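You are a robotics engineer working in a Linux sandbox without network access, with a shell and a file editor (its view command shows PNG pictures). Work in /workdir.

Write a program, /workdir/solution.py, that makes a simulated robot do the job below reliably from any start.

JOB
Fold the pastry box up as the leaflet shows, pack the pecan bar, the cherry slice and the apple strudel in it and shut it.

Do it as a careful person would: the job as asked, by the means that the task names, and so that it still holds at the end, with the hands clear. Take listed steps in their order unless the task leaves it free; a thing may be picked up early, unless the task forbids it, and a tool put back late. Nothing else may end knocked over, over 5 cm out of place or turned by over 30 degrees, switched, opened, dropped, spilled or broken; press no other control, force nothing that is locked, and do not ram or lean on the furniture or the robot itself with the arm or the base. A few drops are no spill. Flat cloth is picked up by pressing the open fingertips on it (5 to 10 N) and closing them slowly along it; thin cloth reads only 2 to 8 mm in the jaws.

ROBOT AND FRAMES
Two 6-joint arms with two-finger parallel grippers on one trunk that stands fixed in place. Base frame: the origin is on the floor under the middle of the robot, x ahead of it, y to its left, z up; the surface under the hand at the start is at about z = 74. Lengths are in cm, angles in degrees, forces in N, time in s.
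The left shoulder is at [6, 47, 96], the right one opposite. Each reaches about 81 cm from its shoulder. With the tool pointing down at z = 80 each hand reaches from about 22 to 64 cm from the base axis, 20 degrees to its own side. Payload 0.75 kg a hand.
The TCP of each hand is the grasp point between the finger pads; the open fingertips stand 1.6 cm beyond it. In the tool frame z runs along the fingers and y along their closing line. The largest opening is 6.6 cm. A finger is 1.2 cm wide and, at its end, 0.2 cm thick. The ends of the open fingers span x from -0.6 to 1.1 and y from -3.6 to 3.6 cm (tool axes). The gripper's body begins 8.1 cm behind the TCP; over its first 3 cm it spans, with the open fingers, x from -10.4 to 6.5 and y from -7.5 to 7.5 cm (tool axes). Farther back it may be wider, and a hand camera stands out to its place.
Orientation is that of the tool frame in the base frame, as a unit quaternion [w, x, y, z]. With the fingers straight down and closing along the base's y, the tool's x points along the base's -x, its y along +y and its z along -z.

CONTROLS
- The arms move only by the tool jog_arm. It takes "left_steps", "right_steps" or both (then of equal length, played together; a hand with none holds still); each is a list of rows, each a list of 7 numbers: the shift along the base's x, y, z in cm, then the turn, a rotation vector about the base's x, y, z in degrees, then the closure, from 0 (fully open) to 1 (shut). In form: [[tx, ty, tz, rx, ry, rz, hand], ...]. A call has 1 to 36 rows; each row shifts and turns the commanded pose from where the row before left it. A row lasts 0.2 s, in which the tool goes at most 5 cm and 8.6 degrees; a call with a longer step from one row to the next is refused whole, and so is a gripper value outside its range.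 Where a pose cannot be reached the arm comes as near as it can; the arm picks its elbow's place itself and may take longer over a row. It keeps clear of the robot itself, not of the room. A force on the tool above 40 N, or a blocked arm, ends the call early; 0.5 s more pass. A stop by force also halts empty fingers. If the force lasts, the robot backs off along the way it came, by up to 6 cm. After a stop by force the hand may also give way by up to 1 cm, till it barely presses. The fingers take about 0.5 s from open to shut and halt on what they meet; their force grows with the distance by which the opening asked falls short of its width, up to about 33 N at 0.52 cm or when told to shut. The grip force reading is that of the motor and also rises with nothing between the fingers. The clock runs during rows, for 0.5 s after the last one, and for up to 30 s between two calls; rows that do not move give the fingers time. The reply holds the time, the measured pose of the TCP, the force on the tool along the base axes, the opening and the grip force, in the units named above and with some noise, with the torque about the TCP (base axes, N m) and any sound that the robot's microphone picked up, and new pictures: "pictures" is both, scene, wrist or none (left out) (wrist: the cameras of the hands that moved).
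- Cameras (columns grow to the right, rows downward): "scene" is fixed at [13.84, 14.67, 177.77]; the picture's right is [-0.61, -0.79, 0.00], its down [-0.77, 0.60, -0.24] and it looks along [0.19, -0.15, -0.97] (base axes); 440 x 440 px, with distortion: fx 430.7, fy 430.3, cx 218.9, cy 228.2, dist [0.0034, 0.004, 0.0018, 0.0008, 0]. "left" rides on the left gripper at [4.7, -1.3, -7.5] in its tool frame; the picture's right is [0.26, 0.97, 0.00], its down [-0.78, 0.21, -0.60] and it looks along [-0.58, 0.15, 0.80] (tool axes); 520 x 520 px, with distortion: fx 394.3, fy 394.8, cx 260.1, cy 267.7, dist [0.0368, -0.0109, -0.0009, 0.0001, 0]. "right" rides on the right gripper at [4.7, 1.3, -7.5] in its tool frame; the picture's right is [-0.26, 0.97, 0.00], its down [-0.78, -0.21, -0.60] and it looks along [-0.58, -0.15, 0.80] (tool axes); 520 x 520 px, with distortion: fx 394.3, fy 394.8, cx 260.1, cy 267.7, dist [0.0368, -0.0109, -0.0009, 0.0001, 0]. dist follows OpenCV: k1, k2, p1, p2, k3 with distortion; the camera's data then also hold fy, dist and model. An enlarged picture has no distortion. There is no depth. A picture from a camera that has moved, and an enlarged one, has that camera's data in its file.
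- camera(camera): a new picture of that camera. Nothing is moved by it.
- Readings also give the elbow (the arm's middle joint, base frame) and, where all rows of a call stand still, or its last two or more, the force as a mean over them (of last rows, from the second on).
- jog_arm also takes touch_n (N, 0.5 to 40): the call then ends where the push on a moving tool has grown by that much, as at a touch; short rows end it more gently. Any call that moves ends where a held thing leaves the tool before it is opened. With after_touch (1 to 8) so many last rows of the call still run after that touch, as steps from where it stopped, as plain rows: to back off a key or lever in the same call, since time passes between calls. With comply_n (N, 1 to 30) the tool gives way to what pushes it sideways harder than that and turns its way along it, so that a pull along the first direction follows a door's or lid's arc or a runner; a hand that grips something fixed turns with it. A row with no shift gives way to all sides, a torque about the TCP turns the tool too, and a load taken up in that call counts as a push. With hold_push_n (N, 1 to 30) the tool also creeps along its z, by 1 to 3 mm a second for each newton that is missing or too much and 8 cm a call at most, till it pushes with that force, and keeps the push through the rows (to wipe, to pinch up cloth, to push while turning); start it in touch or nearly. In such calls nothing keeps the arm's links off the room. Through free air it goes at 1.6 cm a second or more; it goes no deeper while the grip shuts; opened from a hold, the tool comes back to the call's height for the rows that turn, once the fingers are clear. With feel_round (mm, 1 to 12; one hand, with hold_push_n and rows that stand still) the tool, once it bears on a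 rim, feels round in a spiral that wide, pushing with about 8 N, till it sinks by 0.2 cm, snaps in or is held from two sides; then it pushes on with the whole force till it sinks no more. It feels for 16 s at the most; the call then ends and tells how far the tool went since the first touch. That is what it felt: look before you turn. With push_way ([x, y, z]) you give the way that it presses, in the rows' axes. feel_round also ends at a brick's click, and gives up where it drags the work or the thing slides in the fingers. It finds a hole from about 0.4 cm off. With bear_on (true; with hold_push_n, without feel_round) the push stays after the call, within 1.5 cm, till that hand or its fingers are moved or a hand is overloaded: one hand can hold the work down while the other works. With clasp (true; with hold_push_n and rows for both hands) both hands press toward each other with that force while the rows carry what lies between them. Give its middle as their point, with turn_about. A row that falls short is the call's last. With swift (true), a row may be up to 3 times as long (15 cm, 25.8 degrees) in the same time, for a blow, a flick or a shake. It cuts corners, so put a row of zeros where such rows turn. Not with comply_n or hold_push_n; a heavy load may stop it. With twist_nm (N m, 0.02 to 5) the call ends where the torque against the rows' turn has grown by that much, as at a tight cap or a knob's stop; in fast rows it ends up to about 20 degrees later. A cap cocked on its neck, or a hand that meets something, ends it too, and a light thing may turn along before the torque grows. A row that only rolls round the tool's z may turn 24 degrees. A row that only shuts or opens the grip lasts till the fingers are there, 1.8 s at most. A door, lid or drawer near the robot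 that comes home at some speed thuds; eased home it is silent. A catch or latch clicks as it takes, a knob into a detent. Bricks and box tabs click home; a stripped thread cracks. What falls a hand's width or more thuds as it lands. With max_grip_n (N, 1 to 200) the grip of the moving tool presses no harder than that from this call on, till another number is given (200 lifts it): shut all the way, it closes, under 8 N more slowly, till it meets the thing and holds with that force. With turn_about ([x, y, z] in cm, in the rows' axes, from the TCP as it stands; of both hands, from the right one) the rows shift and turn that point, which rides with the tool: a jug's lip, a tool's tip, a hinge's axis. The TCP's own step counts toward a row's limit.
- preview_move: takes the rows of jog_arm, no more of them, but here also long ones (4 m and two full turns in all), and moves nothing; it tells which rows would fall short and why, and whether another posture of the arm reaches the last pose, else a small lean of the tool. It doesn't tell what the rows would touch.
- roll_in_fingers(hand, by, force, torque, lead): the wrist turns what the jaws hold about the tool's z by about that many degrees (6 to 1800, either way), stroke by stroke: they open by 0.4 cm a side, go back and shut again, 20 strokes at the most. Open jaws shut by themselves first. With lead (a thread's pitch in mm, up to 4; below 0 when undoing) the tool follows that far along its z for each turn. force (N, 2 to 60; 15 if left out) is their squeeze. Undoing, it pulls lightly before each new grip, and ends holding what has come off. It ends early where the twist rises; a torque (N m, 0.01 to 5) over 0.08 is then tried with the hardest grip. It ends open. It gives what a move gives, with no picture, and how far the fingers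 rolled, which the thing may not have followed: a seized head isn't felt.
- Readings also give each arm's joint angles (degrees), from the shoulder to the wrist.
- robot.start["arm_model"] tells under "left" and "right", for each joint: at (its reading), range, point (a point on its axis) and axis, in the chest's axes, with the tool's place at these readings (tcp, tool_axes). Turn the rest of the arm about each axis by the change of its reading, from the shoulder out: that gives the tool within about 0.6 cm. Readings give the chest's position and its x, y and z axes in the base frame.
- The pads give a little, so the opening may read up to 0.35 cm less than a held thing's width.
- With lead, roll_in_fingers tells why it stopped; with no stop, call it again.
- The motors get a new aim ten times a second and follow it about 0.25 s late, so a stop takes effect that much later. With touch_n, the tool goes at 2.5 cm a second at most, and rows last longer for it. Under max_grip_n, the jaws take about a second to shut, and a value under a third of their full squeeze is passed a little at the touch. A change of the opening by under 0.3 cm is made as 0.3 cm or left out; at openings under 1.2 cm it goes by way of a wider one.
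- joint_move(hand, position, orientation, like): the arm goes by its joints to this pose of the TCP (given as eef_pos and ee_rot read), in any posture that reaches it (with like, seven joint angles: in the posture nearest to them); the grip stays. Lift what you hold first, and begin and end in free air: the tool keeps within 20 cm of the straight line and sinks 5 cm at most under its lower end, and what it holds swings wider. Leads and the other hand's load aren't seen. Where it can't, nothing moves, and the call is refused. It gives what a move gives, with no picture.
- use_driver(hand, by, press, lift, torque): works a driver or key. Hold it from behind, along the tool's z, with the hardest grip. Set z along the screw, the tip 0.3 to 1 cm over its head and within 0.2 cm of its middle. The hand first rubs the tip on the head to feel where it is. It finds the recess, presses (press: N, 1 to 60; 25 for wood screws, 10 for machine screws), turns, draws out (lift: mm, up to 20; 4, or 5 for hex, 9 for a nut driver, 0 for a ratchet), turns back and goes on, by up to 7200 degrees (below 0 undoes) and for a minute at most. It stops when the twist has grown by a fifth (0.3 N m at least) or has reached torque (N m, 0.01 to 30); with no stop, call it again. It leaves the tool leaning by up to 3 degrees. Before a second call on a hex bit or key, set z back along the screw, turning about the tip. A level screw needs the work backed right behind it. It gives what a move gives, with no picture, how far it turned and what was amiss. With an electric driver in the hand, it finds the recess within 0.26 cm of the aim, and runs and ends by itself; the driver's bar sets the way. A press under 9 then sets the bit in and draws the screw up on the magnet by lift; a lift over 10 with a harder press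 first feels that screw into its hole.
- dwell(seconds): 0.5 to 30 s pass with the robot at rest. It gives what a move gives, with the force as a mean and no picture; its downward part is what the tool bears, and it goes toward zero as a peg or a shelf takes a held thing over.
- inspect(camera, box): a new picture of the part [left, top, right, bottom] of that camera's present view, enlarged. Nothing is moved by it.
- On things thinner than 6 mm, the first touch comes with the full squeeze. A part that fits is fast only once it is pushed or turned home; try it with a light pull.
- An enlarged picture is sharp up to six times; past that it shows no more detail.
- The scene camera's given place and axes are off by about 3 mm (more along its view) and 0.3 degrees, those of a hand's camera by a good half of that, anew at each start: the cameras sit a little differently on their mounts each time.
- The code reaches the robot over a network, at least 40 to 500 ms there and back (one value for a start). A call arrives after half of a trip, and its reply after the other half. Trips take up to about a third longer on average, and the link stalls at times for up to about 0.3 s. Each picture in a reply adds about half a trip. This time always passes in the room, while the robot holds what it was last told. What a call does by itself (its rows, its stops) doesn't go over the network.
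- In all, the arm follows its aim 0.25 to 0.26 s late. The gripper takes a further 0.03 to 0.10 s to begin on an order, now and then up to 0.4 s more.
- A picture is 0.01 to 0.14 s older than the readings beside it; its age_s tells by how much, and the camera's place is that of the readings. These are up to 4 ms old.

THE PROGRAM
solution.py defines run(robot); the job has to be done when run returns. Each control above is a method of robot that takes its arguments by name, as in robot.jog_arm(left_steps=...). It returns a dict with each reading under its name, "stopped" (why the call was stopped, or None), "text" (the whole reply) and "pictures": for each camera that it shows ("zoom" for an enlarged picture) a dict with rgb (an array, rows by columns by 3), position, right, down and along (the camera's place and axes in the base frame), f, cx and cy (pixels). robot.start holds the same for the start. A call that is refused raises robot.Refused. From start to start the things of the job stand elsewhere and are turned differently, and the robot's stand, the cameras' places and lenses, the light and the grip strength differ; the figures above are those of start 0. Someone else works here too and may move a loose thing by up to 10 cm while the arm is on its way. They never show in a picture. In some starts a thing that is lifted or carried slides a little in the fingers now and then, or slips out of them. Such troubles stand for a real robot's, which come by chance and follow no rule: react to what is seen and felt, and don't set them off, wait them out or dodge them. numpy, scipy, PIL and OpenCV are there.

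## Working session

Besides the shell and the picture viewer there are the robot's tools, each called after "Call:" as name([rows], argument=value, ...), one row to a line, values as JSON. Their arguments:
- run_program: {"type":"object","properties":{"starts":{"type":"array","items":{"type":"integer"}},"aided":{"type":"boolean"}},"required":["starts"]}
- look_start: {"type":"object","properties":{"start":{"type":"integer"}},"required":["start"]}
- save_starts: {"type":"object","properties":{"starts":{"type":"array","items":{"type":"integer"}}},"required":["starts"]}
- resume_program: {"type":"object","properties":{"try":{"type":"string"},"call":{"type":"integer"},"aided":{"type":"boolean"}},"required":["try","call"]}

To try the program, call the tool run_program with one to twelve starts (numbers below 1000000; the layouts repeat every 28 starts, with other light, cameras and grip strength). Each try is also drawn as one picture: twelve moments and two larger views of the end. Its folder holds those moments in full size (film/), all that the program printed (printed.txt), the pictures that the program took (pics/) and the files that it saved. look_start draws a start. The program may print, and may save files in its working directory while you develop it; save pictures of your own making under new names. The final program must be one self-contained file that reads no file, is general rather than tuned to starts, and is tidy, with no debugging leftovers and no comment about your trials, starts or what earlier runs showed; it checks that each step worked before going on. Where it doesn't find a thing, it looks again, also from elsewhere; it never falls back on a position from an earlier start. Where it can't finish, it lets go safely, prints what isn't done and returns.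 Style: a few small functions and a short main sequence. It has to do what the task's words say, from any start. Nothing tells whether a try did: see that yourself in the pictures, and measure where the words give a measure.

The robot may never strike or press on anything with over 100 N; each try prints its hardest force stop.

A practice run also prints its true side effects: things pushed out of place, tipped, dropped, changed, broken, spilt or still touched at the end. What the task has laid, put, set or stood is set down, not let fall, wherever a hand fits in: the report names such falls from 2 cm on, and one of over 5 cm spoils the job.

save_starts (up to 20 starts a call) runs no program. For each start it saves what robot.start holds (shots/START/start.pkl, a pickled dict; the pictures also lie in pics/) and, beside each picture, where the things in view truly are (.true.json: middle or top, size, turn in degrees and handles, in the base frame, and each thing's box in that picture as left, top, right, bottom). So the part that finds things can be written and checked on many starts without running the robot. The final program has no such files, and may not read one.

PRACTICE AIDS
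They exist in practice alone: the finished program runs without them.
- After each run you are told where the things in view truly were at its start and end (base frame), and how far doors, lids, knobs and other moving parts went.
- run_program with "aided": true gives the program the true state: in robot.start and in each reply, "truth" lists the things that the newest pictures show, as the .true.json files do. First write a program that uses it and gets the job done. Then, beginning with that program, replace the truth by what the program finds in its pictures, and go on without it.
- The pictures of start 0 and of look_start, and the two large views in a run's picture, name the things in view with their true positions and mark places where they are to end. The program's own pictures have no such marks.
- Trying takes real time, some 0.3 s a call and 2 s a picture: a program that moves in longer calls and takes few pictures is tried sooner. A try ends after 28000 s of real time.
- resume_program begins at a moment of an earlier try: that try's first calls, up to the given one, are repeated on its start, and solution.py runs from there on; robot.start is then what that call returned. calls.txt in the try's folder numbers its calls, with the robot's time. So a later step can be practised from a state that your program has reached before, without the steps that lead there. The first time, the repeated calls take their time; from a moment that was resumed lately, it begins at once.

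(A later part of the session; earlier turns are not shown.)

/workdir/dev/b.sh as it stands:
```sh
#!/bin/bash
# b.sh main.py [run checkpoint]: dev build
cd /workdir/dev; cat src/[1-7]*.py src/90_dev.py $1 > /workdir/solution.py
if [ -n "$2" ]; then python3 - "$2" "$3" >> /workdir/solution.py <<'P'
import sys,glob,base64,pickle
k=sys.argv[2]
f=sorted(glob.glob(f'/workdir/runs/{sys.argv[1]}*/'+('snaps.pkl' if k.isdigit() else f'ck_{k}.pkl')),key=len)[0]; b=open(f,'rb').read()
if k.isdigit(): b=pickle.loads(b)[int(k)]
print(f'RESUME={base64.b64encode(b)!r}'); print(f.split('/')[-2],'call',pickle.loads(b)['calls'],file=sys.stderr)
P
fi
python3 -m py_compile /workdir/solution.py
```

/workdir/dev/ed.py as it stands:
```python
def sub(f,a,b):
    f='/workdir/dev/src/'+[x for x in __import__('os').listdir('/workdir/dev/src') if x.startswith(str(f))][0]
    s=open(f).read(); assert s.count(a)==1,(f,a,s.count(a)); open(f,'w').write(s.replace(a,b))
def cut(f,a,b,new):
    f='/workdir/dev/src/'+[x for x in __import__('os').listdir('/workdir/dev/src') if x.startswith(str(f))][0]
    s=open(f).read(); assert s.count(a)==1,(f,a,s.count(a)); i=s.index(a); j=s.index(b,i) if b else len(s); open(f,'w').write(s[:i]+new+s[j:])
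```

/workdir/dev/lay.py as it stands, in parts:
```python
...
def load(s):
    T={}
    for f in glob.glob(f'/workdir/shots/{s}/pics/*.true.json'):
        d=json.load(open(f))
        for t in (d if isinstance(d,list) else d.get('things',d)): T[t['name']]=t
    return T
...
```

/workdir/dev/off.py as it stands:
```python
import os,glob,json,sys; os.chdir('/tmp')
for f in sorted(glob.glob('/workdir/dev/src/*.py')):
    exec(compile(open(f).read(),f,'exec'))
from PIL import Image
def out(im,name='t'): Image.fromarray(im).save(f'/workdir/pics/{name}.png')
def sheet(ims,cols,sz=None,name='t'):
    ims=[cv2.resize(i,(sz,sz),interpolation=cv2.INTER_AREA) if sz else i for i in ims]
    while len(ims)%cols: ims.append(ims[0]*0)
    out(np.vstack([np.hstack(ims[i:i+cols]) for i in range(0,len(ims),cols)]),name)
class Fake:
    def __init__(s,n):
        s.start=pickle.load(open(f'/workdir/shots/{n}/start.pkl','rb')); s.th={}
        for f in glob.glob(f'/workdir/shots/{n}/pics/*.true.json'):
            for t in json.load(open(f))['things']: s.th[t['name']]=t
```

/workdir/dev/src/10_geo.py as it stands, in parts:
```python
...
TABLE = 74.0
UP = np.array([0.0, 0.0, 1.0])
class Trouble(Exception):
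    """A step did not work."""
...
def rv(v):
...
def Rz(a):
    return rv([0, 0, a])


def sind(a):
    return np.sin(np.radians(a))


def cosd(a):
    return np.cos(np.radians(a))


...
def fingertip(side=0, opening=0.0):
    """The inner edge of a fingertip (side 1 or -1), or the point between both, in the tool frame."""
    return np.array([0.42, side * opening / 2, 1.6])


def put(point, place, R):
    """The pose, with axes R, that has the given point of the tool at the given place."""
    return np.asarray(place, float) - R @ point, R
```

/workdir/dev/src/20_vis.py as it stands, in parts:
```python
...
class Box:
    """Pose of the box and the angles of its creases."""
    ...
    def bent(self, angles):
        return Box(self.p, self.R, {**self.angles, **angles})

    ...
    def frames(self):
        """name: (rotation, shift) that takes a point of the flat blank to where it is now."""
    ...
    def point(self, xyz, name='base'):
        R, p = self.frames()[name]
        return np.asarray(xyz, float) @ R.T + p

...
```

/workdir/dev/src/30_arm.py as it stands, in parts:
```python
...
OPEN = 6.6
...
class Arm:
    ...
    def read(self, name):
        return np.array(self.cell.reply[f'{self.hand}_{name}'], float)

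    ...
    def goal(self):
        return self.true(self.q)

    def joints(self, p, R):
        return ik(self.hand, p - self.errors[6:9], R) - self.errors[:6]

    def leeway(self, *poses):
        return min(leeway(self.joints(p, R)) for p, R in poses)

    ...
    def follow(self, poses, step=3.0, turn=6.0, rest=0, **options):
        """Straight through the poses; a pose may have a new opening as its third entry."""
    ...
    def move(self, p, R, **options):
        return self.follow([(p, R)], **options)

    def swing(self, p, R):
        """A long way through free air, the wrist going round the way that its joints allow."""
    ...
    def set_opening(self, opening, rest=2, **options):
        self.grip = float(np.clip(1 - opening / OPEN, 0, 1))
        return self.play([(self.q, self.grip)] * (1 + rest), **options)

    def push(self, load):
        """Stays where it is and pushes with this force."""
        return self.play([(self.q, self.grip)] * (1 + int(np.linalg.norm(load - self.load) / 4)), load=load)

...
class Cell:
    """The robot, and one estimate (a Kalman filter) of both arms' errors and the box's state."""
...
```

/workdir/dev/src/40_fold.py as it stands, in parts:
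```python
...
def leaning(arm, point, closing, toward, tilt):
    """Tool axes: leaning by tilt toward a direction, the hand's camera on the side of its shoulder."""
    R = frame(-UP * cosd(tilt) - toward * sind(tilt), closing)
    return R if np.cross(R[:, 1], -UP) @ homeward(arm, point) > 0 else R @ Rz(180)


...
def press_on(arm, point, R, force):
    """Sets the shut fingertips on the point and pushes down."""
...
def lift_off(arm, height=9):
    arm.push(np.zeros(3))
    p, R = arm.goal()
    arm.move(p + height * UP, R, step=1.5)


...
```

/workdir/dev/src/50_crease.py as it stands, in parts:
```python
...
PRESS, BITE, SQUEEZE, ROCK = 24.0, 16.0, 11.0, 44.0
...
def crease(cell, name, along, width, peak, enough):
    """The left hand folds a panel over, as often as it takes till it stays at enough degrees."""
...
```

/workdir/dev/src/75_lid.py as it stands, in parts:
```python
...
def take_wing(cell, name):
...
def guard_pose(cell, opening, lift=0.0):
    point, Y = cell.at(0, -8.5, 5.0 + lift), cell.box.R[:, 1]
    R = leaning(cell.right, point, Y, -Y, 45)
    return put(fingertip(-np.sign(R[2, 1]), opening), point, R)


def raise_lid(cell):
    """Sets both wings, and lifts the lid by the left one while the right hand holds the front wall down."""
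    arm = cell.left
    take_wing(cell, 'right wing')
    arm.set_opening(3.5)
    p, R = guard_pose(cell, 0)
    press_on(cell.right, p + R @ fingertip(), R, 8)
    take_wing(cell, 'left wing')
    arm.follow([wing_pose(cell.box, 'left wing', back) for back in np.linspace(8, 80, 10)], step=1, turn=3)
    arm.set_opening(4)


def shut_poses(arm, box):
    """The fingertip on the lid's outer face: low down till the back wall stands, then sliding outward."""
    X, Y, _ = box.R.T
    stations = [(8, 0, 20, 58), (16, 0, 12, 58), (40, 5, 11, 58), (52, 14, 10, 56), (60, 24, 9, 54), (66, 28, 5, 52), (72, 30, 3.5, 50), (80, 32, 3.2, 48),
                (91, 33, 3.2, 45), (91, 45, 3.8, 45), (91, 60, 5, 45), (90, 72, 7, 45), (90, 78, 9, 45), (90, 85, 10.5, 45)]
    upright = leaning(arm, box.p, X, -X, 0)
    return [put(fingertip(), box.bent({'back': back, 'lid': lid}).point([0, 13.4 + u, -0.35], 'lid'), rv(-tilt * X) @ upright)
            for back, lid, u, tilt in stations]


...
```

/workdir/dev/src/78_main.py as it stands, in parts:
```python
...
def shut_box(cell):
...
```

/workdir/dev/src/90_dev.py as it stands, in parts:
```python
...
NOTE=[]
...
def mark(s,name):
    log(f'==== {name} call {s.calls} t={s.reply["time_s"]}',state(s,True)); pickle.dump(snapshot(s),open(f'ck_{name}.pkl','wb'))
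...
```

```bash
cd /workdir/runs; for f in */log.txt; do if grep -qE "lid=(8[5-9]|9[0-9])" $f; then echo "$(dirname $f) $(grep '==== end' $f | sed -E 's/==== end call [0-9]+ t [0-9.]+//; s/(front|top|inner|LFE|RFE)=[0-9.]+ //g')"; fi; done; ls 083_start10; tail -32 083_start10/log.txt | cut -c1-170
```

```text
067_start15  back=5.3 lid=44.7 flap=93.9 left=88.7 LBE=93.9 LW=83.5 right=88.7 RBE=93.7 RW=86.7 @42.6,-3.3,-2
068_start15  back=90.2 lid=92.0 flap=93.8 left=89.5 LBE=95.8 LW=87.6 right=89.5 RBE=93.3 RW=87.6 @42.0,1.3,-3
069_start15  back=51.7 lid=54.7 flap=93.7 left=89.5 LBE=89.5 LW=90.2 right=89.5 RBE=88.3 RW=96.9 @41.4,0.7,-3
071_start15  back=90.7 lid=91.5 flap=93.7 left=89.6 LBE=96.7 LW=87.6 right=89.6 RBE=96.8 RW=87.6 @42.5,1.9,-1
083_start10  back=90.6 lid=91.5 flap=93.0 left=89.6 LBE=95.7 LW=87.6 right=89.6 RBE=95.7 RW=87.6 @41.9,2.0,-2
083_start19  back=90.6 lid=91.6 flap=92.4 left=89.9 LBE=93.2 LW=87.7 right=89.5 RBE=94.8 RW=87.6 @40.4,8.1,-9
083_start2  back=51.7 lid=54.1 flap=93.5 left=89.6 LBE=88.8 LW=87.6 right=89.6 RBE=88.3 RW=86.4 @42.7,0.9,-2
084_start2  back=51.4 lid=54.8 flap=93.5 left=89.5 LBE=88.9 LW=87.6 right=89.5 RBE=88.5 RW=86.4 @41.9,2.5,2
calls.txt
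ck_clicked.pkl
ck_crease_lid.pkl
ck_fold_all_ears.pkl
ck_fold_front.pkl
ck_fold_sides.pkl
ck_get_bearings.pkl
ck_lifted.pkl
ck_pack_pastries.pkl
ck_placed.pkl
ck_raised.pkl
ck_shut_box.pkl
film
film.png
fit_0003.jpg
fit_0005.jpg
fit_0009.jpg
fit_0011.jpg
fit_0013.jpg
fit_0015.jpg
fit_0029.jpg
fit_0042.jpg
fit_0044.jpg
fit_0069.jpg
fit_0071.jpg
fit_0096.jpg
fit_0098.jpg
fit_0123.jpg
fit_0135.jpg
fit_0137.jpg
fit_0160.jpg
fit_0162.jpg
fit_0186.jpg
fit_0188.jpg
fit_0216.jpg
fit_0218.jpg
fit_0245.jpg
fit_0257.jpg
fit_0259.jpg
fit_0268.jpg
fit_0283.jpg
fit_0298.jpg
fit_0312.jpg
fit_0327.jpg
fit_0344.jpg
fit_0356.jpg
fit_0372.jpg
fit_0381.jpg
fit_0449.jpg
fit_0461.jpg
fit_0463.jpg
fit_0488.jpg
fit_0490.jpg
fit_0514.jpg
fit_0516.jpg
fit_0540.jpg
fit_0542.jpg
fit_0567.jpg
fit_0569.jpg
fit_0591.jpg
fit_0593.jpg
fit_0617.jpg
fit_0619.jpg
fit_0642.jpg
fit_0644.jpg
fit_0665.jpg
fit_0667.jpg
fit_0692.jpg
fit_0694.jpg
fit_0721.jpg
fit_0725.jpg
fit_0727.jpg
fit_0729.jpg
fit_0732.jpg
fit_0740.jpg
fit_0750.jpg
fit_0752.jpg
fit_0755.jpg
fit_0764.jpg
fit_0774.jpg
fit_0776.jpg
fit_0778.jpg
fit_0787.jpg
fit_0800.jpg
fit_0802.jpg
fit_0804.jpg
fit_0812.jpg
fit_0825.jpg
fit_0827.jpg
fit_0829.jpg
fit_0831.jpg
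fit_0839.jpg
fit_0852.jpg
fit_0854.jpg
fit_0857.jpg
fit_0904.jpg
fit_0906.jpg
log.txt
pics
printed.txt
replies.pkl
snaps.pkl
solution.py
879l -8.1,9.6,13.6 e-0.0,0.4,-0.1 F-6,13,1 w0.20/13  front=89.4 back=74.9 lid=6.7 LFE=89.6 LW=85.1 
880l -8.1,9.6,13.6 e-0.0,0.4,-0.1 F-0,0,1 w4.01/0  back=17.6 lid=-2.7 
==== raised call 880 t=1622.2 front=89.4 top=87.0 inner=92.1 back=17.6 lid=-2.7 flap=93.0 left=89.1 LFE=89.6 LBE=92.9 LW=85.0 right=89.1 RFE=89.6 RBE=92.8 RW=84.5 @41.9,2
881l -8.1,9.6,13.6 e-0.0,0.4,-0.1 F0,1,0 w4.01/0   
882l -8.3,9.2,17.2 e-0.3,-0.0,-0.5 F2,-2,-5 w4.01/0   
883l -0.5,34.6,17.9 e-0.4,-1.7,-0.1 F9,2,-3 w4.01/0   
884l 0.1,36.1,18.0 e0.1,-0.2,-0.1 F9,3,-4 w4.01/0   
885l 0.0,36.1,18.0 e0.0,-0.2,-0.0 F0,1,-3 w0.48/0   
886l 0.1,13.6,13.0 e0.1,4.8,5.1 F-5,2,-1 w0.20/0  back=68.6 lid=6.1 
887l 0.3,9.1,7.9 e0.2,0.2,0.1 F-7,5,2 w0.20/0  back=89.6 lid=6.5 
888l 0.9,8.3,7.7 e0.9,0.9,0.2 F-7,8,5 w0.20/0  back=90.7 lid=16.9 
889l 0.9,7.5,7.7 e0.9,1.1,0.1 F-8,8,3 w0.20/0  lid=28.8 LBE=93.4 RBE=93.4 
890l 0.9,5.7,7.6 e0.9,1.0,0.1 F-7,10,4 w0.20/0  lid=49.1 LBE=95.0 LW=85.7 RBE=95.0 RW=85.7 
891l 0.6,2.9,7.6 e0.6,0.5,0.3 F-6,8,3 w0.20/0  lid=66.5 LBE=96.0 LW=86.9 RBE=96.0 RW=86.9 
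892l 0.3,0.5,7.4 e0.3,0.3,0.4 F-7,6,3 w0.20/0  lid=74.3 
893r -0.1,-8.1,5.2 e-0.0,-0.1,-0.2 F-3,-2,6 w1.16/0  front=89.4 flap=104.3 
894l 0.7,-1.0,6.7 e0.7,0.6,0.6 F-7,9,7 w0.20/0  lid=80.5 flap=112.6 
895r -0.0,-8.2,5.2 e-0.0,-0.1,-0.2 F1,-1,-1 w1.16/0  flap=113.5 
896r -0.1,-16.1,13.5 e-0.1,-0.0,0.0 F7,4,-4 w1.22/0  lid=81.8 flap=95.4 
897l -0.1,-2.7,5.0 e-0.1,-0.2,0.2 F-5,3,6 w0.20/0  lid=90.5 flap=93.1 left=89.3 LW=87.6 right=89.3 RW=87.6 
898l -0.1,-2.7,4.8 e-0.1,-0.2,-0.0 F-4,3,9 w0.20/0  lid=91.5 left=89.6 right=89.6 
899l -0.1,-2.8,4.8 e-0.1,-0.2,0.0 F-4,3,2 w0.20/0   
900l -0.4,-2.6,18.7 e-0.4,-0.1,-0.1 F1,-0,-5 w0.20/0   
901r -11.7,-36.8,26.5 e-0.1,-0.0,0.2 F6,3,1 w1.22/0   
902l -4.7,5.1,22.8 e-0.2,-0.1,-0.0 F-11,13,-4 w0.20/0  LBE=95.7 RBE=95.7 
903l -4.7,5.2,22.8 e-0.1,-0.1,-0.0 F3,-4,2 w6.60/0   
904   look64 q=0.68 181 [104, 117, 117, 84] step [ 0.  -0.1  0.3  0.1 -0.1  0. ] err [0.4 0.4 0.7] top=90±1(87) inner=89±1(92) flap=88±6(93) LBE=93±0(96) RBE=93±0(96) RW=
905l -0.4,6.7,22.8 e-0.3,-0.3,-0.0 F-11,14,-5 w6.60/0   
906   look65 q=0.63 150 [69, 71, 70, 70] step [ 0.  -0.  -0.1  0.1  0.1  0. ] err [0.5 0.5 0.6] top=90±1(87) inner=89±1(92) flap=88±6(93) LBE=93±0(96) RBE=93±0(96) RW=88±
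907l -13.7,31.0,26.5 e-0.1,-0.2,0.1 F6,-4,2 w6.60/0   
==== shut_box call 907 t=1688.7 front=89.4 top=87.0 inner=92.1 back=90.6 lid=91.5 flap=93.0 left=89.6 LFE=89.6 LBE=95.7 LW=87.6 right=89.6 RFE=89.6 RBE=95.7 RW=87.6 @41.9
==== end call 909 t 1699.3 front=89.4 top=87.0 inner=92.1 back=90.6 lid=91.5 flap=93.0 left=89.6 LFE=89.6 LBE=95.7 LW=87.6 right=89.6 RFE=89.6 RBE=95.7 RW=87.6 @41.9,2.0,
```

```bash
cd /workdir/dev; python3 - <<'E'
from ed import *
cut(75,'def shut_poses(','','''def lid_pose(arm, back, lid, u, tilt, roll=0, opening=OPEN):
    """One fingertip on the lid's outer face, u from its crease; the roll takes the other round the edge to the left wing."""
    box = arm.cell.box.bent({'back': back, 'lid': lid})
    X, along = box.R[:, 0], box.frames()['lid'][0][:, 1]
    R = rv(roll * along) @ rv(-tilt * X) @ leaning(arm, box.p, X, -X, 0)
    return *put(fingertip(np.sign(R[:, 1] @ X), opening), box.point([-4.3, 13.4 + u, -0.35], 'lid'), R), opening


def push_lid(arm, lid, *station):
    """Pushes the lid on to this angle, the harder the more the hand lags."""
    pose = lid_pose(arm, 91, lid, *station)
    inward = arm.cell.box.R @ [0, -cosd(lid), -sind(lid)]
    for force in range(3, 16, 3):
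        arm.follow([pose], step=0.5, turn=3, load=force * inward)
        if (pose[0] - arm.pose()[0]) @ inward < 0.35:
            return
    raise Trouble('the lid is stuck')


# Angles of the back wall and the lid, the fingertip's place on the lid, the hand's tilt, roll and opening.
UPRIGHT = ((8, 0, 20, 58), (16, 0, 12, 58), (40, 5, 11, 58), (52, 14, 10, 56), (60, 24, 9, 54), (66, 28, 5, 52),
           (72, 30, 3.5, 50), (80, 32, 3.5, 48))
WING_IN = ((20, 4, 45), (24, 4.5, 42, 18, 6.4), (26, 4.5, 40, 27, 5.4), (28, 4.5, 38, 36, 4.3), (40, 4.7, 34, 36, 4.3),
           (53, 5, 30, 34, 4.3), (58, 5.5, 32, 22, 5.6), (66, 7, 38, 0, 5.6), (74, 9, 45, 0, 2))


def shut_lid(cell):
    arm, guard, Y = cell.left, cell.right, cell.box.R[:, 1]
    raise_lid(cell)
    cell.mark('raised')  #dev
    poses = [lid_pose(arm, *station) for station in UPRIGHT]
    lift_off(arm, 4)
    arm.swing(poses[0][0] + 15 * UP + 3 * Y, poses[0][1])
    arm.set_opening(OPEN, 0, max_grip_n=SQUEEZE)
    arm.follow(poses, step=1.2, turn=3)
    for station in WING_IN:
        push_lid(arm, *station)
        NOTE.append(str(station))  #dev
    guard.follow([(*guard_pose(cell, 1.2), 1.2)], step=0.2, rest=2)
    push_lid(arm, 82, 10.5, 45, 0, 0.2)
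    guard.push(np.zeros(3))
    guard.move(guard.goal()[0] + 8 * (UP - Y), guard.goal()[1])
    arm.follow([lid_pose(arm, 90, 90, 11.5, 45, 0, 0.2)], step=0.3, rest=3, load=-10 * UP)
    lift_off(arm, 14)
''')
sub(75,"press_on(cell.right, p + R @ fingertip(), R, 8)","press_on(cell.right, p + R @ fingertip(), R, 18)")
E
cat > m1.py <<'E'
def main(cell):
    cell.verbose=1
    shut_box(cell)
E
./b.sh m1.py 083_start2 pack_pastries
cat dry.py | head -40
```

```text
exec(open('/workdir/dev/off.py').read())
# kinematic dry run: perfect arms, perfect sight
def dry(n,verbose=0):
    f=Fake(n); c=HOOK.cell=Cell(f); th=f.th; stat={}; cur=['']
    t=th['pastry box']; P={k:(np.array([*th[k]['centre'][:2],75.6]),th[k]['yaw']) for k in PASTRIES if k in th}
    if len(P)<3:
        import lay; 
        k=list(P)[0]; i=list(PASTRIES).index(k)
        for j,m in enumerate(PASTRIES): P.setdefault(m,(P[k][0]+7.4*(j-i)*Rz(P[k][1])[:,0],P[k][1]))
    body=np.array([(x,y,z) for z in(-8.1,-11) for x,y in((2.9,7.5),(2.9,-7.5),(-2.1,7.5),(-2.1,-7.5),(6.5,3),(6.5,-3),(-10.4,3),(-10.4,-3))])
    def note(k,v):
        import inspect as I
        names=[fr.function for fr in I.stack(0) if fr.function in('slide','carry','crease','fold_ear','lift_front','roll_front','press_tabs','hold','take_pastry','lay_pastry','shut_lid','survey','park')]
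        key=(k,(names[0] if names else cur[0])+(CUR[0] if names[:1] in(['crease'],['fold_ear']) else '')); stat[key]=min(stat.get(key,99),v)
    def play(arm,path,load=None,**o):
        lw=min(leeway(q) for q,_ in path); note('lee',lw)
        if lw<-1: raise Trouble(f'{arm.hand} reach {lw:.0f} {path[int(np.argmin([leeway(q) for q,_ in path]))][0].round()}')
        st=pa=99
        for q,g in path[::2]+path[-1:]:
            p,R=arm.true(q); w=6.6*(1-g); pts=np.vstack([body]+[finger_corners(s,w)[:4]*(1-t)+t*np.array([(x,s*y,-8.1) for x in(-2.1,2.9) for y in(3,7.5)]) for s in(1,-1) for t in (0,.25,.5)])@R.T+p
            st=min(st,np.maximum(pts[:,0]-17.5,pts[:,2]-82.8).min())
            if cur[0] not in('pack_pastries','shut_box'):
                for m,(mid,yaw) in P.items():
                    d=np.abs((pts-mid)@Rz(yaw))-[2,5,1.6]; pa=min(pa,d.max(1).min())
                    if V and d.max(1).min()<.6: print(m,d.max(1).argmin(),pts[d.max(1).argmin()],R[:,2])
                d=np.abs((pts-P['cherry slice'][0]+1.1*UP)@Rz(P['cherry slice'][1]))-[12,8,.6]; pa=min(pa,d.max(1).min())
        note('stand',st); note('tray',pa)
        arm.q,arm.grip=path[-1]
        if load is not None: arm.load=load
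        return True
    Arm.play=play; Arm.has_room=lambda *a:True; Arm.wake=lambda a:None; Arm.settle=lambda a,*k:None; Arm.read_joints=lambda a:a.q; Arm.view=lambda a,h=None:None
    def read(a,k):
        if k=='opening': return max(6.6*(1-a.grip),3.5 if cur[0]=='pack_pastries' else 0.7)
        return 0 if k=='grip_force' else np.zeros(3)
    Arm.read=read
    def look(s,arm,maybe=(),reach=0,turn=0,held=None):
        if reach: s.box=Box([*t['centre'][:2],TABLE],Rz(t['yaw']))
        return True
    Cell.look=look; Cell.mark=lambda s,n:None; Cell.call=lambda s,*a,**k:None
    def fold(s,peak,gap):083_start2 call 823
```

```bash
cd /workdir/dev; cat > t.py <<'E'
exec(open('/workdir/dev/off.py').read())
c=Cell(Fake(2))
for x,y,yaw in ((42,2.4,2),(41.5,4,0),(41.5,8,-8),(41.5,10.5,-13),(40,11,-16),(43,2,4)):
    c.box=Box([x,y,TABLE],Rz(yaw)); a=c.left
    P=[lid_pose(a,*s) for s in UPRIGHT]+[lid_pose(a,91,*s) for s in WING_IN]+[lid_pose(a,90,90,11.5,45,0,.2)]
    print((x,y,yaw),[round(a.leeway(p[:2])) for p in P])
for p in P: print(a.joints(*p[:2]).round())
E
python3 t.py
```

```text
(42, 2.4, 2) [9, 11, 27, 37, 40, 37, 34, 32, 29, 7, 3, 12, 15, 15, 0, 25, 26, 26]
(41.5, 4, 0) [11, 12, 27, 37, 43, 38, 37, 34, 32, 11, 0, 11, 13, 13, -3, 27, 29, 27]
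(41.5, 8, -8) [20, 20, 31, 38, 42, 38, 39, 42, 42, 22, 13, 2, 9, 9, 6, 35, 38, 35]
(41.5, 10.5, -13) [24, 24, 32, 38, 41, 38, 38, 41, 46, 28, 19, -4, 12, 8, 12, 41, 41, 36]
(40, 11, -16) [24, 24, 31, 37, 40, 37, 37, 39, 45, 31, 22, -1, 11, 12, 15, 42, 43, 37]
(43, 2, 4) [7, 10, 27, 38, 38, 35, 33, 30, 27, 6, 3, 13, 16, 16, 2, 24, 25, 24]
[ -12.   32.  138.   75.   60. -168.]
[   6.   29.  138.   91.   57. -165.]
[  15.   16.  137.   90.   53. -148.]
[  23.   13.  133.   90.   47. -137.]
[  30.   14.  128.   90.   42. -131.]
[  33.   21.  126.   95.   39. -136.]
[  35.   23.  124.   95.   37. -135.]
[  37.   23.  121.   91.   34. -129.]
[  39.   23.  118.   82.   31. -118.]
[  50.   20.  122.  122.   10. -141.]
[  55.   21.  121. -146.    7.  133.]
[  59.   23.  119. -107.   17.  101.]
[ 61.  25. 116. -97.  20.  85.]
[ 62.  27. 113. -88.  20.  69.]
[ 57.  25. 113. -51.   6.  26.]
[ 46.  28. 104.  57.  28. -87.]
[  45.   33.  101.   73.   29. -103.]
[  46.   40.   93.   72.   28. -100.]
```

```bash
cd /workdir/dev; python3 -c "
import pickle,glob
s=pickle.load(open(glob.glob('/workdir/shots/0/start.pkl')[0],'rb'))
m=s['arm_model']['left']; print(m if not isinstance(m,dict) else {k:(v if k!='joints' else [j['range'] for j in v]) for k,v in m.items()})" | cut -c1-600
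cat > t.py <<'E'
exec(open('/workdir/dev/off.py').read())
c=Cell(Fake(2))
def lp(arm, s, flip, back, lid, u, tilt, roll=0, opening=OPEN):
    box = arm.cell.box.bent({'back': back, 'lid': lid})
    X, along = box.R[:, 0], box.frames()['lid'][0][:, 1]
    R = rv(-s*roll * along) @ rv(-tilt * X) @ leaning(arm, box.p, X, -X, 0)@Rz(flip)
    return *put(fingertip(-s*np.sign(R[:, 1] @ X), opening), box.point([s*4.3, 13.4 + u, -0.35], 'lid'), R), opening
for s,flip,T1,T2 in ((1,0,(58,58,58,56,54,52,50,48),(45,42,40,38,34,30,32,38,45)),(1,0,(58,58,58,56,54,52,50,48),(45,45,45,45,45,45,45,45,45)),(-1,180,(45,45,45,42,40,38,36,34),(26,22,20,18,12,8,10,25,45))):
  print(s,flip)
  for x,y,yaw in ((42,2.4,2),(41.5,4,0),(41.5,8,-8),(41.5,10.5,-13),(40,11,-16),(43,2,4)):
    c.box=Box([x,y,TABLE],Rz(yaw)); a=c.left
    P=[lp(a,s,flip,*t[:3],k) for t,k in zip(UPRIGHT,T1)]+[lp(a,s,flip,91,*t[:2],k,*t[3:]) for t,k in zip(WING_IN,T2)]+[lp(a,s,flip,90,90,11.5,45,0,.2)]
    print((x,y,yaw),*[round(a.leeway(p[:2])) for p in P])
  print(*[a.joints(*p[:2])[3:].round() for p in P[7::2]])
E
python3 t.py
```

```text
{'at': [51.49, 14.14, 0.0, 79.31, -0.02, 87.45, 51.29], 'range': [[-175.0, 175.0], [-104.0, 70.0], [0.0, 0.0], [2.0, 178.0], [-175.0, 175.0], [-105.0, 126.0], [-175.0, 175.0]], 'point': [[6.0, 47.0, -4.8], [6.0, 47.0, 0.0], [6.0, 47.0, 0.0], [14.16, 36.75, 27.64], [26.59, 21.13, 26.44], [32.8, 13.32, 25.84], [32.71, 13.45, 15.36]], 'axis': [[0.0, 0.0, -1.0], [0.7825, 0.6227, 0.0], [0.0, 0.0, 0.0], [0.7825, 0.6227, 0.0], [-0.6216, 0.7811, 0.06], [0.7825, 0.6227, 0.0003], [0.0094, -0.0124, 0.9999]], 'slides': [False, False, False, False, False, False, False], 'tcp': [32.62, 13.56, 5.86], 'tool_a
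1 0
(42, 2.4, 2) 26 28 36 38 38 33 31 31 31 19 12 -1 -8 -8 7 26 26 22
(41.5, 4, 0) 24 27 35 38 38 33 31 31 32 20 13 2 -8 -8 9 28 28 23
(41.5, 8, -8) 14 19 28 32 32 29 28 28 29 16 8 -7 -8 -8 7 27 27 24
(41.5, 10.5, -13) 6 13 23 27 29 26 25 25 27 14 5 -7 -8 -8 5 26 27 24
(40, 11, -16) 4 12 22 27 29 26 25 26 27 15 7 -7 -8 -8 8 28 28 26
(43, 2, 4) 27 29 37 39 38 33 31 31 31 19 11 -4 -8 -8 6 25 25 21
[  65.   46. -107.] [ 47.  70. -91.] [ 44. 101. -80.] [ 42. 104. -63.] [ 43.  45. -79.] [ 57.  38. -88.]
1 0
(42, 2.4, 2) 26 28 36 38 38 33 31 31 31 19 12 1 -6 -2 11 27 26 22
(41.5, 4, 0) 24 27 35 38 38 33 31 31 32 20 13 2 -3 0 12 28 28 23
(41.5, 8, -8) 14 19 28 32 32 29 28 28 29 16 7 -9 -10 -11 9 26 27 24
(41.5, 10.5, -13) 6 13 23 27 29 26 25 25 27 13 4 -9 -10 -11 6 25 27 24
(40, 11, -16) 4 12 22 27 29 26 25 26 27 14 6 -9 -10 -11 8 26 28 26
(43, 2, 4) 27 29 37 39 38 33 31 31 31 19 11 -1 -10 -3 11 26 25 21
[  65.   46. -107.] [ 51.  69. -94.] [ 50.  97. -85.] [ 54.  94. -72.] [ 56.  43. -92.] [ 57.  38. -88.]
-1 180
(42, 2.4, 2) 40 41 40 36 33 28 26 26 29 16 1 23 23 18 -5 32 26 25
(41.5, 4, 0) 43 42 43 39 36 31 29 28 30 19 -3 22 22 18 -3 32 29 27
(41.5, 8, -8) 37 42 53 51 47 41 38 37 36 19 14 3 13 12 13 35 38 35
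(41.5, 10.5, -13) 32 38 49 54 54 47 44 43 41 22 14 8 4 7 18 39 41 35
(40, 11, -16) 31 37 49 54 56 49 46 44 42 23 14 8 2 8 16 39 42 36
(43, 2, 4) 39 39 38 34 31 27 25 25 29 13 4 24 23 18 -4 32 25 24
[55. 29. 89.] [ -1.  25. 162.] [ -34.   33. -151.] [ -39.   44. -157.] [ 26.  36. 124.] [74. 28. 77.]
```

```bash
cd /workdir/dev; cat > t.py <<'E'
exec(open('/workdir/dev/off.py').read())
c=Cell(Fake(2))
def lp(arm, back, lid, u, tilt, aside=0, roll=0, opening=OPEN):
    box = arm.cell.box.bent({'back': back, 'lid': lid})
    X, along = box.R[:, 0], box.frames()['lid'][0][:, 1]
    R = rv(-aside * along) @ rv(-tilt * X) @ leaning(arm, box.p, X, -X, 0)@Rz(roll)
    return *put(fingertip(-np.sign(R[:, 1] @ X), opening), box.point([3.8, 13.4 + u, -0.35], 'lid'), R), opening
S=((20,4,45,0,0,6.6),(24,4,42,14,8,6.6),(26,4,40,20,18,5.9),(28,4,38,22,28,4.9),(38,4.2,32,22,30,4.9),(48,4.5,28,22,32,4.8),(56,5,30,18,25,5.6),(66,7,38,0,0,5))
for x,y,yaw in ((42,2.4,2),(41.5,4,0),(41.5,8,-8),(41.5,10.5,-13),(40,11,-16),(43,2,4),(42.5,11,-16)):
    c.box=Box([x,y,TABLE],Rz(yaw)); a=c.left
    P=[lp(a,91,*t) for t in S]
    print((x,y,yaw),*[round(a.leeway(p[:2])) for p in P])
for t,(p,R,w) in zip(S,P):
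    F,o=c.box.bent({'back':91,'lid':t[0]}).frames()['lid']; s=np.sign(R[:,1]@c.box.R[:,0])
    loc=lambda v:(p+np.array(v)@R.T-o)@F-[0,13.4,0]
    body=loc([(x,y,z) for z in(-8.1,-11) for x,y in((2.9,7.5),(2.9,-7.5),(-2.1,7.5),(-2.1,-7.5),(6.5,3),(6.5,-3),(-10.4,3),(-10.4,-3))])
    inner=loc([(x0+(x1-x0)*k,s*w/2,1.6-7.8*k) for x0,x1 in((-.07,-1.7),(.9,2.5)) for k in np.linspace(0,1,30)])
    B=loc(fingertip(s,w)); print(t,'B',B.round(1),'z',round((p+R@fingertip(s,w))[2]-74,1),'body',body[:,2].max().round(1),'edge',inner[(inner[:,2]>0)&(inner[:,2]<.4),0].min(initial=99).round(1),a.joints(p,R).round())
E
python3 t.py
```

```text
(42, 2.4, 2) 32 23 19 19 16 12 14 27
(41.5, 4, 0) 32 24 20 20 17 14 16 29
(41.5, 8, -8) 30 21 17 17 15 13 14 28
(41.5, 10.5, -13) 27 19 15 15 14 12 14 28
(40, 11, -16) 28 20 16 17 16 14 16 29
(43, 2, 4) 31 23 19 18 15 11 13 27
(42.5, 11, -16) 24 14 10 10 8 6 8 25
(20, 4, 45, 0, 0, 6.6) B [10.4  4.  -0.3] z 8.6 body -4.8 edge 99.0 [  18.   46.   72.   49.   69. -110.]
(24, 4, 42, 14, 8, 6.6) B [10.1  4.8  1.6] z 8.4 body -3.5 edge 10.3 [  20.   56.   52.   41.   87. -112.]
(26, 4, 40, 20, 18, 5.9) B [8.8 5.7 2.2] z 8.8 body -3.5 edge 9.2 [  22.   60.   43.   39.   94. -120.]
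(28, 4, 38, 22, 28, 4.9) B [7.5 6.1 2.1] z 9.1 body -3.3 edge 7.7 [  23.   60.   42.   37.   96. -129.]
(38, 4.2, 32, 22, 30, 4.9) B [7.4 6.5 2. ] z 8.6 body -3.9 edge 7.6 [  25.   62.   38.   32.   98. -124.]
(48, 4.5, 28, 22, 32, 4.8) B [7.4 7.  1.7] z 8.1 body -4.8 edge 7.5 [  27.   64.   33.   30.  100. -120.]
(56, 5, 30, 18, 25, 5.6) B [8.6 7.4 1.3] z 7.7 body -6.2 edge 8.6 [  27.   62.   39.   32.   94. -112.]
(66, 7, 38, 0, 0, 5) B [ 8.8  7.  -0.4] z 7.8 body -8.1 edge 99.0 [  26.   45.   72.   43.   63. -101.]
```

```bash
cd /workdir/dev; sed -i 's/^S=.*/S=((20,4,45,0,0,6.6),(24,4,42,16,10,6.6),(26,4,40,23,18,5.9),(28,4,38,26,25,5.0),(38,4.2,33,26,28,5.0),(48,4.5,30,26,31,5.0),(56,5,32,18,22,5.8),(66,7,38,0,0,5))/' t.py; python3 t.py | cut -c1-90; python3 - <<'E'
from ed import *
cut(75,'def lid_pose(','def push_lid','''def lid_pose(arm, back, lid, u, tilt, aside=0, roll=0, opening=OPEN):
    """One fingertip on the lid's outer face, u from its crease. Leaning aside and rolling take the other
    round the lid's edge to the right wing."""
    box = arm.cell.box.bent({'back': back, 'lid': lid})
    X, along = box.R[:, 0], box.frames()['lid'][0][:, 1]
    R = rv(-aside * along) @ rv(-tilt * X) @ leaning(arm, box.p, X, -X, 0) @ Rz(roll)
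    return *put(fingertip(-np.sign(R[:, 1] @ X), opening), box.point([3.8, 13.4 + u, -0.35], 'lid'), R), opening


''')
cut(75,'# Angles of the back wall and the lid','def shut_lid','''# The arguments of lid_pose: till the back wall stands, and then till both wings are between the sides.
UPRIGHT = ((8, 0, 20, 58), (16, 0, 12, 58), (40, 5, 11, 58), (52, 14, 10, 56), (60, 24, 9, 54), (66, 28, 5, 52),
           (72, 30, 3.5, 50), (80, 32, 3.5, 48))
WINGS_IN = ((20, 4, 45), (24, 4, 42, 16, 10), (26, 4, 40, 23, 18, 5.9), (28, 4, 38, 26, 25, 5), (38, 4.2, 33, 26, 28, 5),
            (48, 4.5, 30, 26, 31, 5), (56, 5, 32, 18, 22, 5.8), (66, 7, 38, 0, 0, 5), (74, 9, 45, 0, 0, 2))


''')
sub(75,'in WING_IN:','in WINGS_IN:')
sub(75,'82, 10.5, 45, 0, 0.2','82, 10.5, 45, 0, 0, 0.2')
sub(75,'11.5, 45, 0, 0.2','11.5, 45, 0, 0, 0.2')
sub(75,"""    take_wing(cell, 'right wing')
    arm.set_opening(3.5)
""","")
E
./b.sh m1.py 083_start2 pack_pastries
```

```text
(42, 2.4, 2) 32 22 17 15 11 7 14 27
(41.5, 4, 0) 32 22 18 16 13 10 16 29
(41.5, 8, -8) 30 19 14 13 10 7 14 28
(41.5, 10.5, -13) 27 17 12 11 9 6 13 28
(40, 11, -16) 28 18 14 13 11 9 15 29
(43, 2, 4) 31 21 16 14 10 5 13 27
(42.5, 11, -16) 24 12 6 4 0 -6 8 25
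(20, 4, 45, 0, 0, 6.6) B [10.4  4.  -0.3] z 8.6 body -4.8 edge 99.0 [  18.   46.   72.   4
(24, 4, 42, 16, 10, 6.6) B [9.9 5.1 1.9] z 8.5 body -3.3 edge 10.2 [  21.   58.   48.   41
(26, 4, 40, 23, 18, 5.9) B [8.7 5.7 2.5] z 8.6 body -3.0 edge 9.3 [  22.   64.   35.   38.
(28, 4, 38, 26, 25, 5.0) B [7.5 5.9 2.4] z 8.8 body -2.6 edge 8.0 [  23.   66.   31.   37.
(38, 4.2, 33, 26, 28, 5.0) B [7.4 6.4 2.2] z 8.3 body -3.4 edge 7.9 [  25.   70.   23.   3
(48, 4.5, 30, 26, 31, 5.0) B [7.4 7.  2. ] z 7.9 body -4.1 edge 7.8 [  27.   76.   11.   3
(56, 5, 32, 18, 22, 5.8) B [8.9 7.2 1.3] z 7.6 body -6.3 edge 9.0 [  26.   62.   38.   33.
(66, 7, 38, 0, 0, 5) B [ 8.8  7.  -0.4] z 7.8 body -8.1 edge 99.0 [  26.   45.   72.   43.083_start2 call 823
```

Call:
resume_program(try="083_start2", call=823, aided=true)

```text
start 2: the program ran to its end; ended at 1698 s after 56 calls; force stops 0; side effects: none; picture: runs/089_start2/film.png
truly, at the start (base frame, cm): pastry box middle [39.3, 11.8, 74.1], turned -11.0 degrees; pecan bar middle [43.8, -25.0, 75.6], turned 165.0 degrees; pastry box inside top [39.3, 11.9, 74.3], turned -11.0 degrees; cherry slice middle [36.6, -23.2, 75.5], turned 165.0 degrees; apple strudel middle [29.5, -21.4, 75.8], turned 163.0 degrees; baking tray middle [36.6, -23.2, 74.5], turned 166.0 degrees; pastry box left front ear middle [26.7, 2.6, 74.1], turned to -0.0 degrees (shut 90.0, open 0.0); pastry box left side middle [28.8, 13.8, 74.1], turned to 0.0 degrees (shut 90.0, open 0.0); pastry box front wall middle [37.2, 0.8, 74.1], turned to -0.0 degrees (shut 90.0, open 0.0); pastry box wall top middle [36.7, -1.7, 74.1], turned to -0.0 degrees (shut 90.0, open 0.0); pastry box inner wall middle [36.2, -4.2, 74.1], turned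 to -0.0 degrees (shut 90.0, open 0.0); pastry box left back ear middle [31.0, 24.7, 74.1], turned to 0.0 degrees (shut 90.0, open 0.0); pastry box right front ear middle [47.6, -1.5, 74.1], turned to -0.0 degrees (shut 90.0, open 0.0); pastry box back wall middle [41.4, 22.7, 74.1], turned to -0.0 degrees (shut 90.0, open 0.0); pastry box right side middle [49.8, 9.7, 74.1], turned to 0.0 degrees (shut 90.0, open 0.0); pastry box right back ear middle [51.9, 20.7, 74.1], turned to 0.0 degrees (shut 90.0, open 0.0)
truly, at the end (base frame, cm): pastry box inside top [41.9, 2.6, 74.3], turned 2.0 degrees; baking tray middle [36.6, -23.2, 74.5], turned 166.0 degrees; pastry box left back ear middle [35.8, 10.6, 76.4], turned to 94.3 degrees (shut 90.0, open 0.0); pastry box back wall middle [41.6, 11.3, 76.4], turned to 90.6 degrees (shut 90.0, open 0.0); pastry box wall top middle [42.2, -6.2, 78.7], turned to 83.9 degrees (shut 90.0, open 0.0); pastry box front wall middle [42.2, -6.5, 76.4], turned to 89.4 degrees (shut 90.0, open 0.0); pastry box inner wall middle [42.2, -5.8, 76.5], turned to 95.1 degrees (shut 90.0, open 0.0); pastry box left lid wing middle [33.9, 2.4, 76.6], turned to 87.6 degrees (shut 90.0, open 0.0); pastry box lid flap middle [42.2, -5.3, 76.2], turned to 93.5 degrees (shut 90.0, open 0.0); pastry box lid middle [41.9, 2.9, 78.3], turned to 91.6 degrees (shut 90.0, open 0.0); pastry box left side middle [33.5, 2.1, 76.4], turned to 89.5 degrees (shut 90.0, open 0.0); pastry box right lid wing middle [49.9, 2.9, 76.6], turned to 87.6 degrees (shut 90.0, open 0.0)
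truly, parts that move: pastry box left front ear turns from 90 (shut) to 0 (open) degrees: -0 at the start, -0 to 89.6 on the way, 89.6 at the end; pastry box left side turns from 90 (shut) to 0 (open) degrees: 0 at the start, 0 to 89.5 on the way, 89.5 at the end; pastry box front wall turns from 90 (shut) to 0 (open) degrees: -0 at the start, -0 to 89.7 on the way, 89.4 at the end; pastry box wall top turns from 90 (shut) to 0 (open) degrees: -0 at the start, -0 to 84 on the way, 83.9 at the end; pastry box inner wall turns from 90 (shut) to 0 (open) degrees: -0 at the start, -0 to 95.1 on the way, 95.1 at the end; pastry box left back ear turns from 90 (shut) to 0 (open) degrees: 0 at the start, 0 to 94.3 on the way, 94.3 at the end; pastry box right front ear turns from 90 (shut) to 0 (open) degrees: -0 at the start, -0 to -0 on the way, -0 at the end; pastry box back wall turns from 90 (shut) to 0 (open) degrees: -0 at the start, -0 to 90.7 on the way, 90.6 at the end
```

```bash
cd /workdir/runs; awk '/==== raised/,0' 089_start2/log.txt | cut -c1-170
```

```text
==== raised call 842 t=1614.3 front=89.4 top=83.9 inner=95.1 back=15.9 lid=-2.9 flap=93.5 left=88.9 LFE=89.6 LBE=93.8 LW=86.0 right=88.9 RFE=89.6 RBE=93.3 RW=86.3 @41.9,2
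843l -8.2,9.4,13.5 e-0.1,0.2,-0.2 F-4,8,-0 w4.04/0   
844l -8.2,9.4,17.1 e-0.1,0.2,-0.6 F1,-1,-5 w4.04/0   
845l 5.9,34.9,17.9 e-1.0,-1.4,-0.1 F10,1,-2 w4.04/0   
846l 6.9,36.3,18.0 e-0.2,0.1,-0.1 F9,3,-2 w4.04/0   
847l 6.9,36.4,18.0 e-0.2,0.1,-0.1 F5,0,-3 w6.60/0   
848l 7.3,14.0,12.9 e0.2,5.3,4.8 F-8,4,2 w6.60/0  back=67.3 lid=6.6 
849l 7.4,9.5,8.0 e0.3,0.6,-0.1 F-6,5,3 w6.60/0  back=87.7 lid=7.0 
850l 7.4,8.3,8.3 e0.4,0.5,-0.2 F-2,3,-3 w6.60/0  back=90.7 lid=14.7 
851l 6.9,7.6,8.4 e-0.2,-0.2,-0.2 F1,2,-2 w6.60/0  lid=22.3 
852l 6.5,6.3,8.5 e-0.3,0.0,-0.0 F-11,7,2 w6.60/0 (20, 4, 45)  
853l 6.2,6.1,8.5 e-0.0,0.3,-0.1 F-12,9,2 w6.02/1 (24, 4, 42, 16, 10) lid=20.6 
854l 6.0,6.3,8.5 e0.4,0.6,-0.0 F-11,10,2 w5.04/1 (26, 4, 40, 23, 18, 5.9) lid=18.5 RW=102.1 
855l 6.0,6.2,8.5 e0.3,0.6,-0.1 F-4,8,3 w4.93/1  lid=19.1 RW=103.2 
856l 5.9,6.1,8.5 e0.3,0.4,-0.1 F-0,7,3 w4.91/1  lid=20.8 RW=104.6 
857l 5.9,5.6,8.1 e0.3,0.7,-0.1 F-13,11,2 w4.95/2 (28, 4, 38, 26, 25, 5) lid=27.4 RW=104.9 
858l 5.9,5.5,8.1 e0.3,0.7,-0.2 F-12,12,3 w4.95/1  lid=28.4 RW=105.2 
859l 5.9,5.4,8.0 e0.3,0.6,-0.3 F-9,11,4 w4.93/1  lid=30.0 RW=106.0 
860l 6.0,5.0,7.6 e0.4,0.9,-0.3 F-15,13,2 w4.97/3 (38, 4.2, 33, 26, 28, 5) lid=36.6 
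861l 5.9,4.9,7.6 e0.3,0.9,-0.3 F0,5,4 w4.97/3  lid=37.5 
862l 5.9,4.8,7.5 e0.3,0.8,-0.4 F-5,9,5 w4.91/1  lid=39.4 RW=107.1 
863l 6.5,4.5,6.9 e0.2,0.9,-0.8 F11,-4,-2 w5.93/1 (48, 4.5, 30, 26, 31, 5) lid=51.5 LW=86.3 RW=86.4 
864l 6.5,3.3,7.3 e0.3,0.7,-0.6 F11,-6,-3 w4.91/0 (56, 5, 32, 18, 22, 5.8) lid=65.4 LW=86.7 RW=86.7 
865l 5.3,0.9,7.2 e0.5,0.7,-0.2 F1,2,3 w2.55/1 (66, 7, 38, 0, 0, 5) lid=73.3 LW=87.0 RW=87.0 
866r 0.3,-8.2,5.3 e0.3,-0.2,-0.1 F-4,-3,14 w1.01/0 (74, 9, 45, 0, 0, 2) lid=73.7 flap=101.8 
867l 4.9,-0.6,6.3 e1.0,0.9,-0.1 F-7,8,5 w0.20/0  lid=81.3 flap=108.2 
868r 0.3,-8.2,5.4 e0.3,-0.1,-0.0 F-8,-6,0 w1.10/0  flap=113.6 
869r 0.5,-16.1,13.3 e0.5,-0.0,-0.1 F8,6,-4 w1.17/0  lid=82.7 flap=95.1 
870l 3.8,-2.3,4.6 e-0.1,0.3,-0.5 F-4,2,9 w0.20/0  lid=91.6 flap=93.5 left=89.5 LW=87.6 right=89.5 RW=87.6 
871l 3.9,-2.4,4.7 e0.0,0.2,-0.5 F-4,3,1 w0.20/0   
872l 3.9,-2.3,18.8 e0.0,0.3,-0.3 F4,-3,-5 w0.20/0   
873r -13.2,-36.1,26.7 e0.4,0.0,0.3 F7,5,2 w1.17/0   
874l -4.9,6.6,22.4 e0.0,0.1,-0.0 F-0,0,-4 w0.20/0  LBE=94.3 
875l -4.8,6.6,22.4 e0.1,0.2,-0.0 F5,-5,-1 w6.60/0   
876   look61 q=0.70 181 [115, 114, 121, 108] step [ 0.   0.   0.1  0.1 -0.1 -0. ] err [ 0.2 -0.  -0.2] top=89±1(84) inner=90±1(95) back=89±1(91) flap=88±6(94) RW=88±6(88)
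877l 0.3,8.3,22.2 e-0.1,0.2,-0.2 F-9,12,-4 w6.60/0   
878   look62 q=0.64 204 [59, 72, 72, 72] step [ 0.1  0.   0.   0.  -0.1 -0. ] err [ 0.2 -0.1 -0.2] top=89±1(84) inner=90±1(95) back=89±1(91) flap=88±6(94) RW=88±6(88)
879l -11.8,32.1,26.4 e-0.3,0.0,-0.0 F5,-4,1 w6.60/0   
==== end call 879 t 1698.0 front=89.4 top=83.9 inner=95.1 back=90.6 lid=91.6 flap=93.5 left=89.5 LFE=89.6 LBE=94.3 LW=87.6 right=89.5 RFE=89.6 RBE=94.2 RW=87.6 @41.9,2.4,
```

```bash
cd /workdir/dev; sed -i 's/^S=.*/S=((20,4,45,0,0,6.6),(24,4,43,15,11,6.6),(26,4,41,22,19,5.9),(28,4,40,24,26,5.1),(40,4.2,36,24,29,5.1),(50,4.5,36,24,30,5.1),(60,5,36,23,30,5.1),(64,6,38,14,18,5.8),(68,7.5,42,0,0,5))/' t.py; python3 t.py | cut -c1-90; grep -h -B1 -A3 FAILED ../runs/08[13]*/log.txt | cut -c1-120 | head -40
```

```text
(42, 2.4, 2) 32 23 18 17 14 12 11 18 27
(41.5, 4, 0) 32 23 19 18 15 13 13 19 28
(41.5, 8, -8) 30 20 15 15 12 10 10 18 28
(41.5, 10.5, -13) 27 18 13 12 10 8 9 17 27
(40, 11, -16) 28 19 14 14 12 11 11 18 28
(43, 2, 4) 31 22 17 16 13 10 10 17 26
(42.5, 11, -16) 24 13 7 6 3 0 1 12 24
(20, 4, 45, 0, 0, 6.6) B [10.4  4.  -0.3] z 8.6 body -4.8 edge 99.0 [  18.   46.   72.   4
(24, 4, 43, 15, 11, 6.6) B [9.9 5.2 1.8] z 8.6 body -3.7 edge 10.1 [  20.   57.   50.   42
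(26, 4, 41, 22, 19, 5.9) B [8.7 5.8 2.4] z 8.8 body -3.3 edge 9.2 [  22.   63.   38.   39.
(28, 4, 40, 24, 26, 5.1) B [7.7 6.1 2.2] z 9.0 body -3.2 edge 8.1 [  23.   64.   36.   38.
(40, 4.2, 36, 24, 29, 5.1) B [7.6 6.6 2. ] z 8.4 body -4.4 edge 7.9 [  24.   67.   30.   3
(50, 4.5, 36, 24, 30, 5.1) B [7.8 7.  1.6] z 8.0 body -5.0 edge 8.0 [  25.   70.   26.   3
(60, 5, 36, 23, 30, 5.1) B [8.  7.5 1.1] z 7.5 body -5.6 edge 8.0 [  25.   69.   28.   38.
(64, 6, 38, 14, 18, 5.8) B [9.2 7.7 0.6] z 7.5 body -6.8 edge 9.2 [  25.   58.   49.   40.
(68, 7.5, 42, 0, 0, 5) B [ 8.8  7.5 -0.4] z 7.8 body -7.2 edge 99.0 [  25.   46.   73.   4
739r 4.5,0.1,8.4 e0.6,-0.4,0.4 F-8,-9,-0 w3.67/5   
   look FAILED 0.34 [63, 67, 61, 67]
741r -4.3,-29.6,7.9 e1.1,3.1,-0.1 F7,7,-4 w3.67/5   
742r -5.0,-33.0,8.0 e0.2,-0.1,-0.1 F6,6,-6 w3.67/6   
743r -5.1,-33.2,1.5 e0.2,-0.3,-0.1 F-1,-0,2 w3.67/5   
--
763r 3.9,0.4,8.2 e0.0,-0.1,0.3 F-10,-11,0 w3.74/2   
   look FAILED 0.36 [74, 77, 72, 73]
765r -4.5,-29.3,8.0 e0.5,3.4,-0.1 F7,5,-5 w3.74/2   
766r -5.3,-32.9,7.9 e-0.4,-0.0,-0.2 F6,5,-5 w3.74/2   
767r -5.3,-33.0,1.5 e-0.4,-0.1,-0.1 F1,1,2 w3.74/2   
--
755r 3.6,0.5,8.2 e-0.3,-0.0,0.2 F-7,-12,-0 w3.65/5   
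   look FAILED 0.34 [73, 69, 75, 73]
757r -2.1,-18.0,8.0 e0.1,-0.1,-0.2 F5,8,-6 w3.65/5   
758r -2.2,-18.2,1.5 e-0.0,-0.3,-0.1 F-4,-6,6 w3.65/5   
759r -2.2,-18.1,1.4 e0.0,-0.3,-0.2 F-2,-4,3 w4.35/0   
--
515l -2.6,3.0,19.4 e0.0,-0.0,-0.1 F-9,10,-2 w6.60/0   
   look FAILED 0.09 [-8, -3, -4, -5]
517l -4.2,7.2,27.1 e-0.0,-0.1,-0.2 F9,-9,3 w6.60/0   
   look FAILED 0.16 [1, 7, 16, 10]
519l -1.1,9.0,27.2 e-0.2,0.0,-0.1 F3,-4,-0 w6.60/0   
   look FAILED 0.15 [-6, 15, 25, 23]
521l -5.9,4.2,27.3 e0.0,0.0,0.0 F8,-7,3 w6.60/0   
   look FAILED 0.24 [15, 59, 59, 57]
Traceback (most recent call last):
  File "solution.py", line 1599, in run
    try: main(cell)
```

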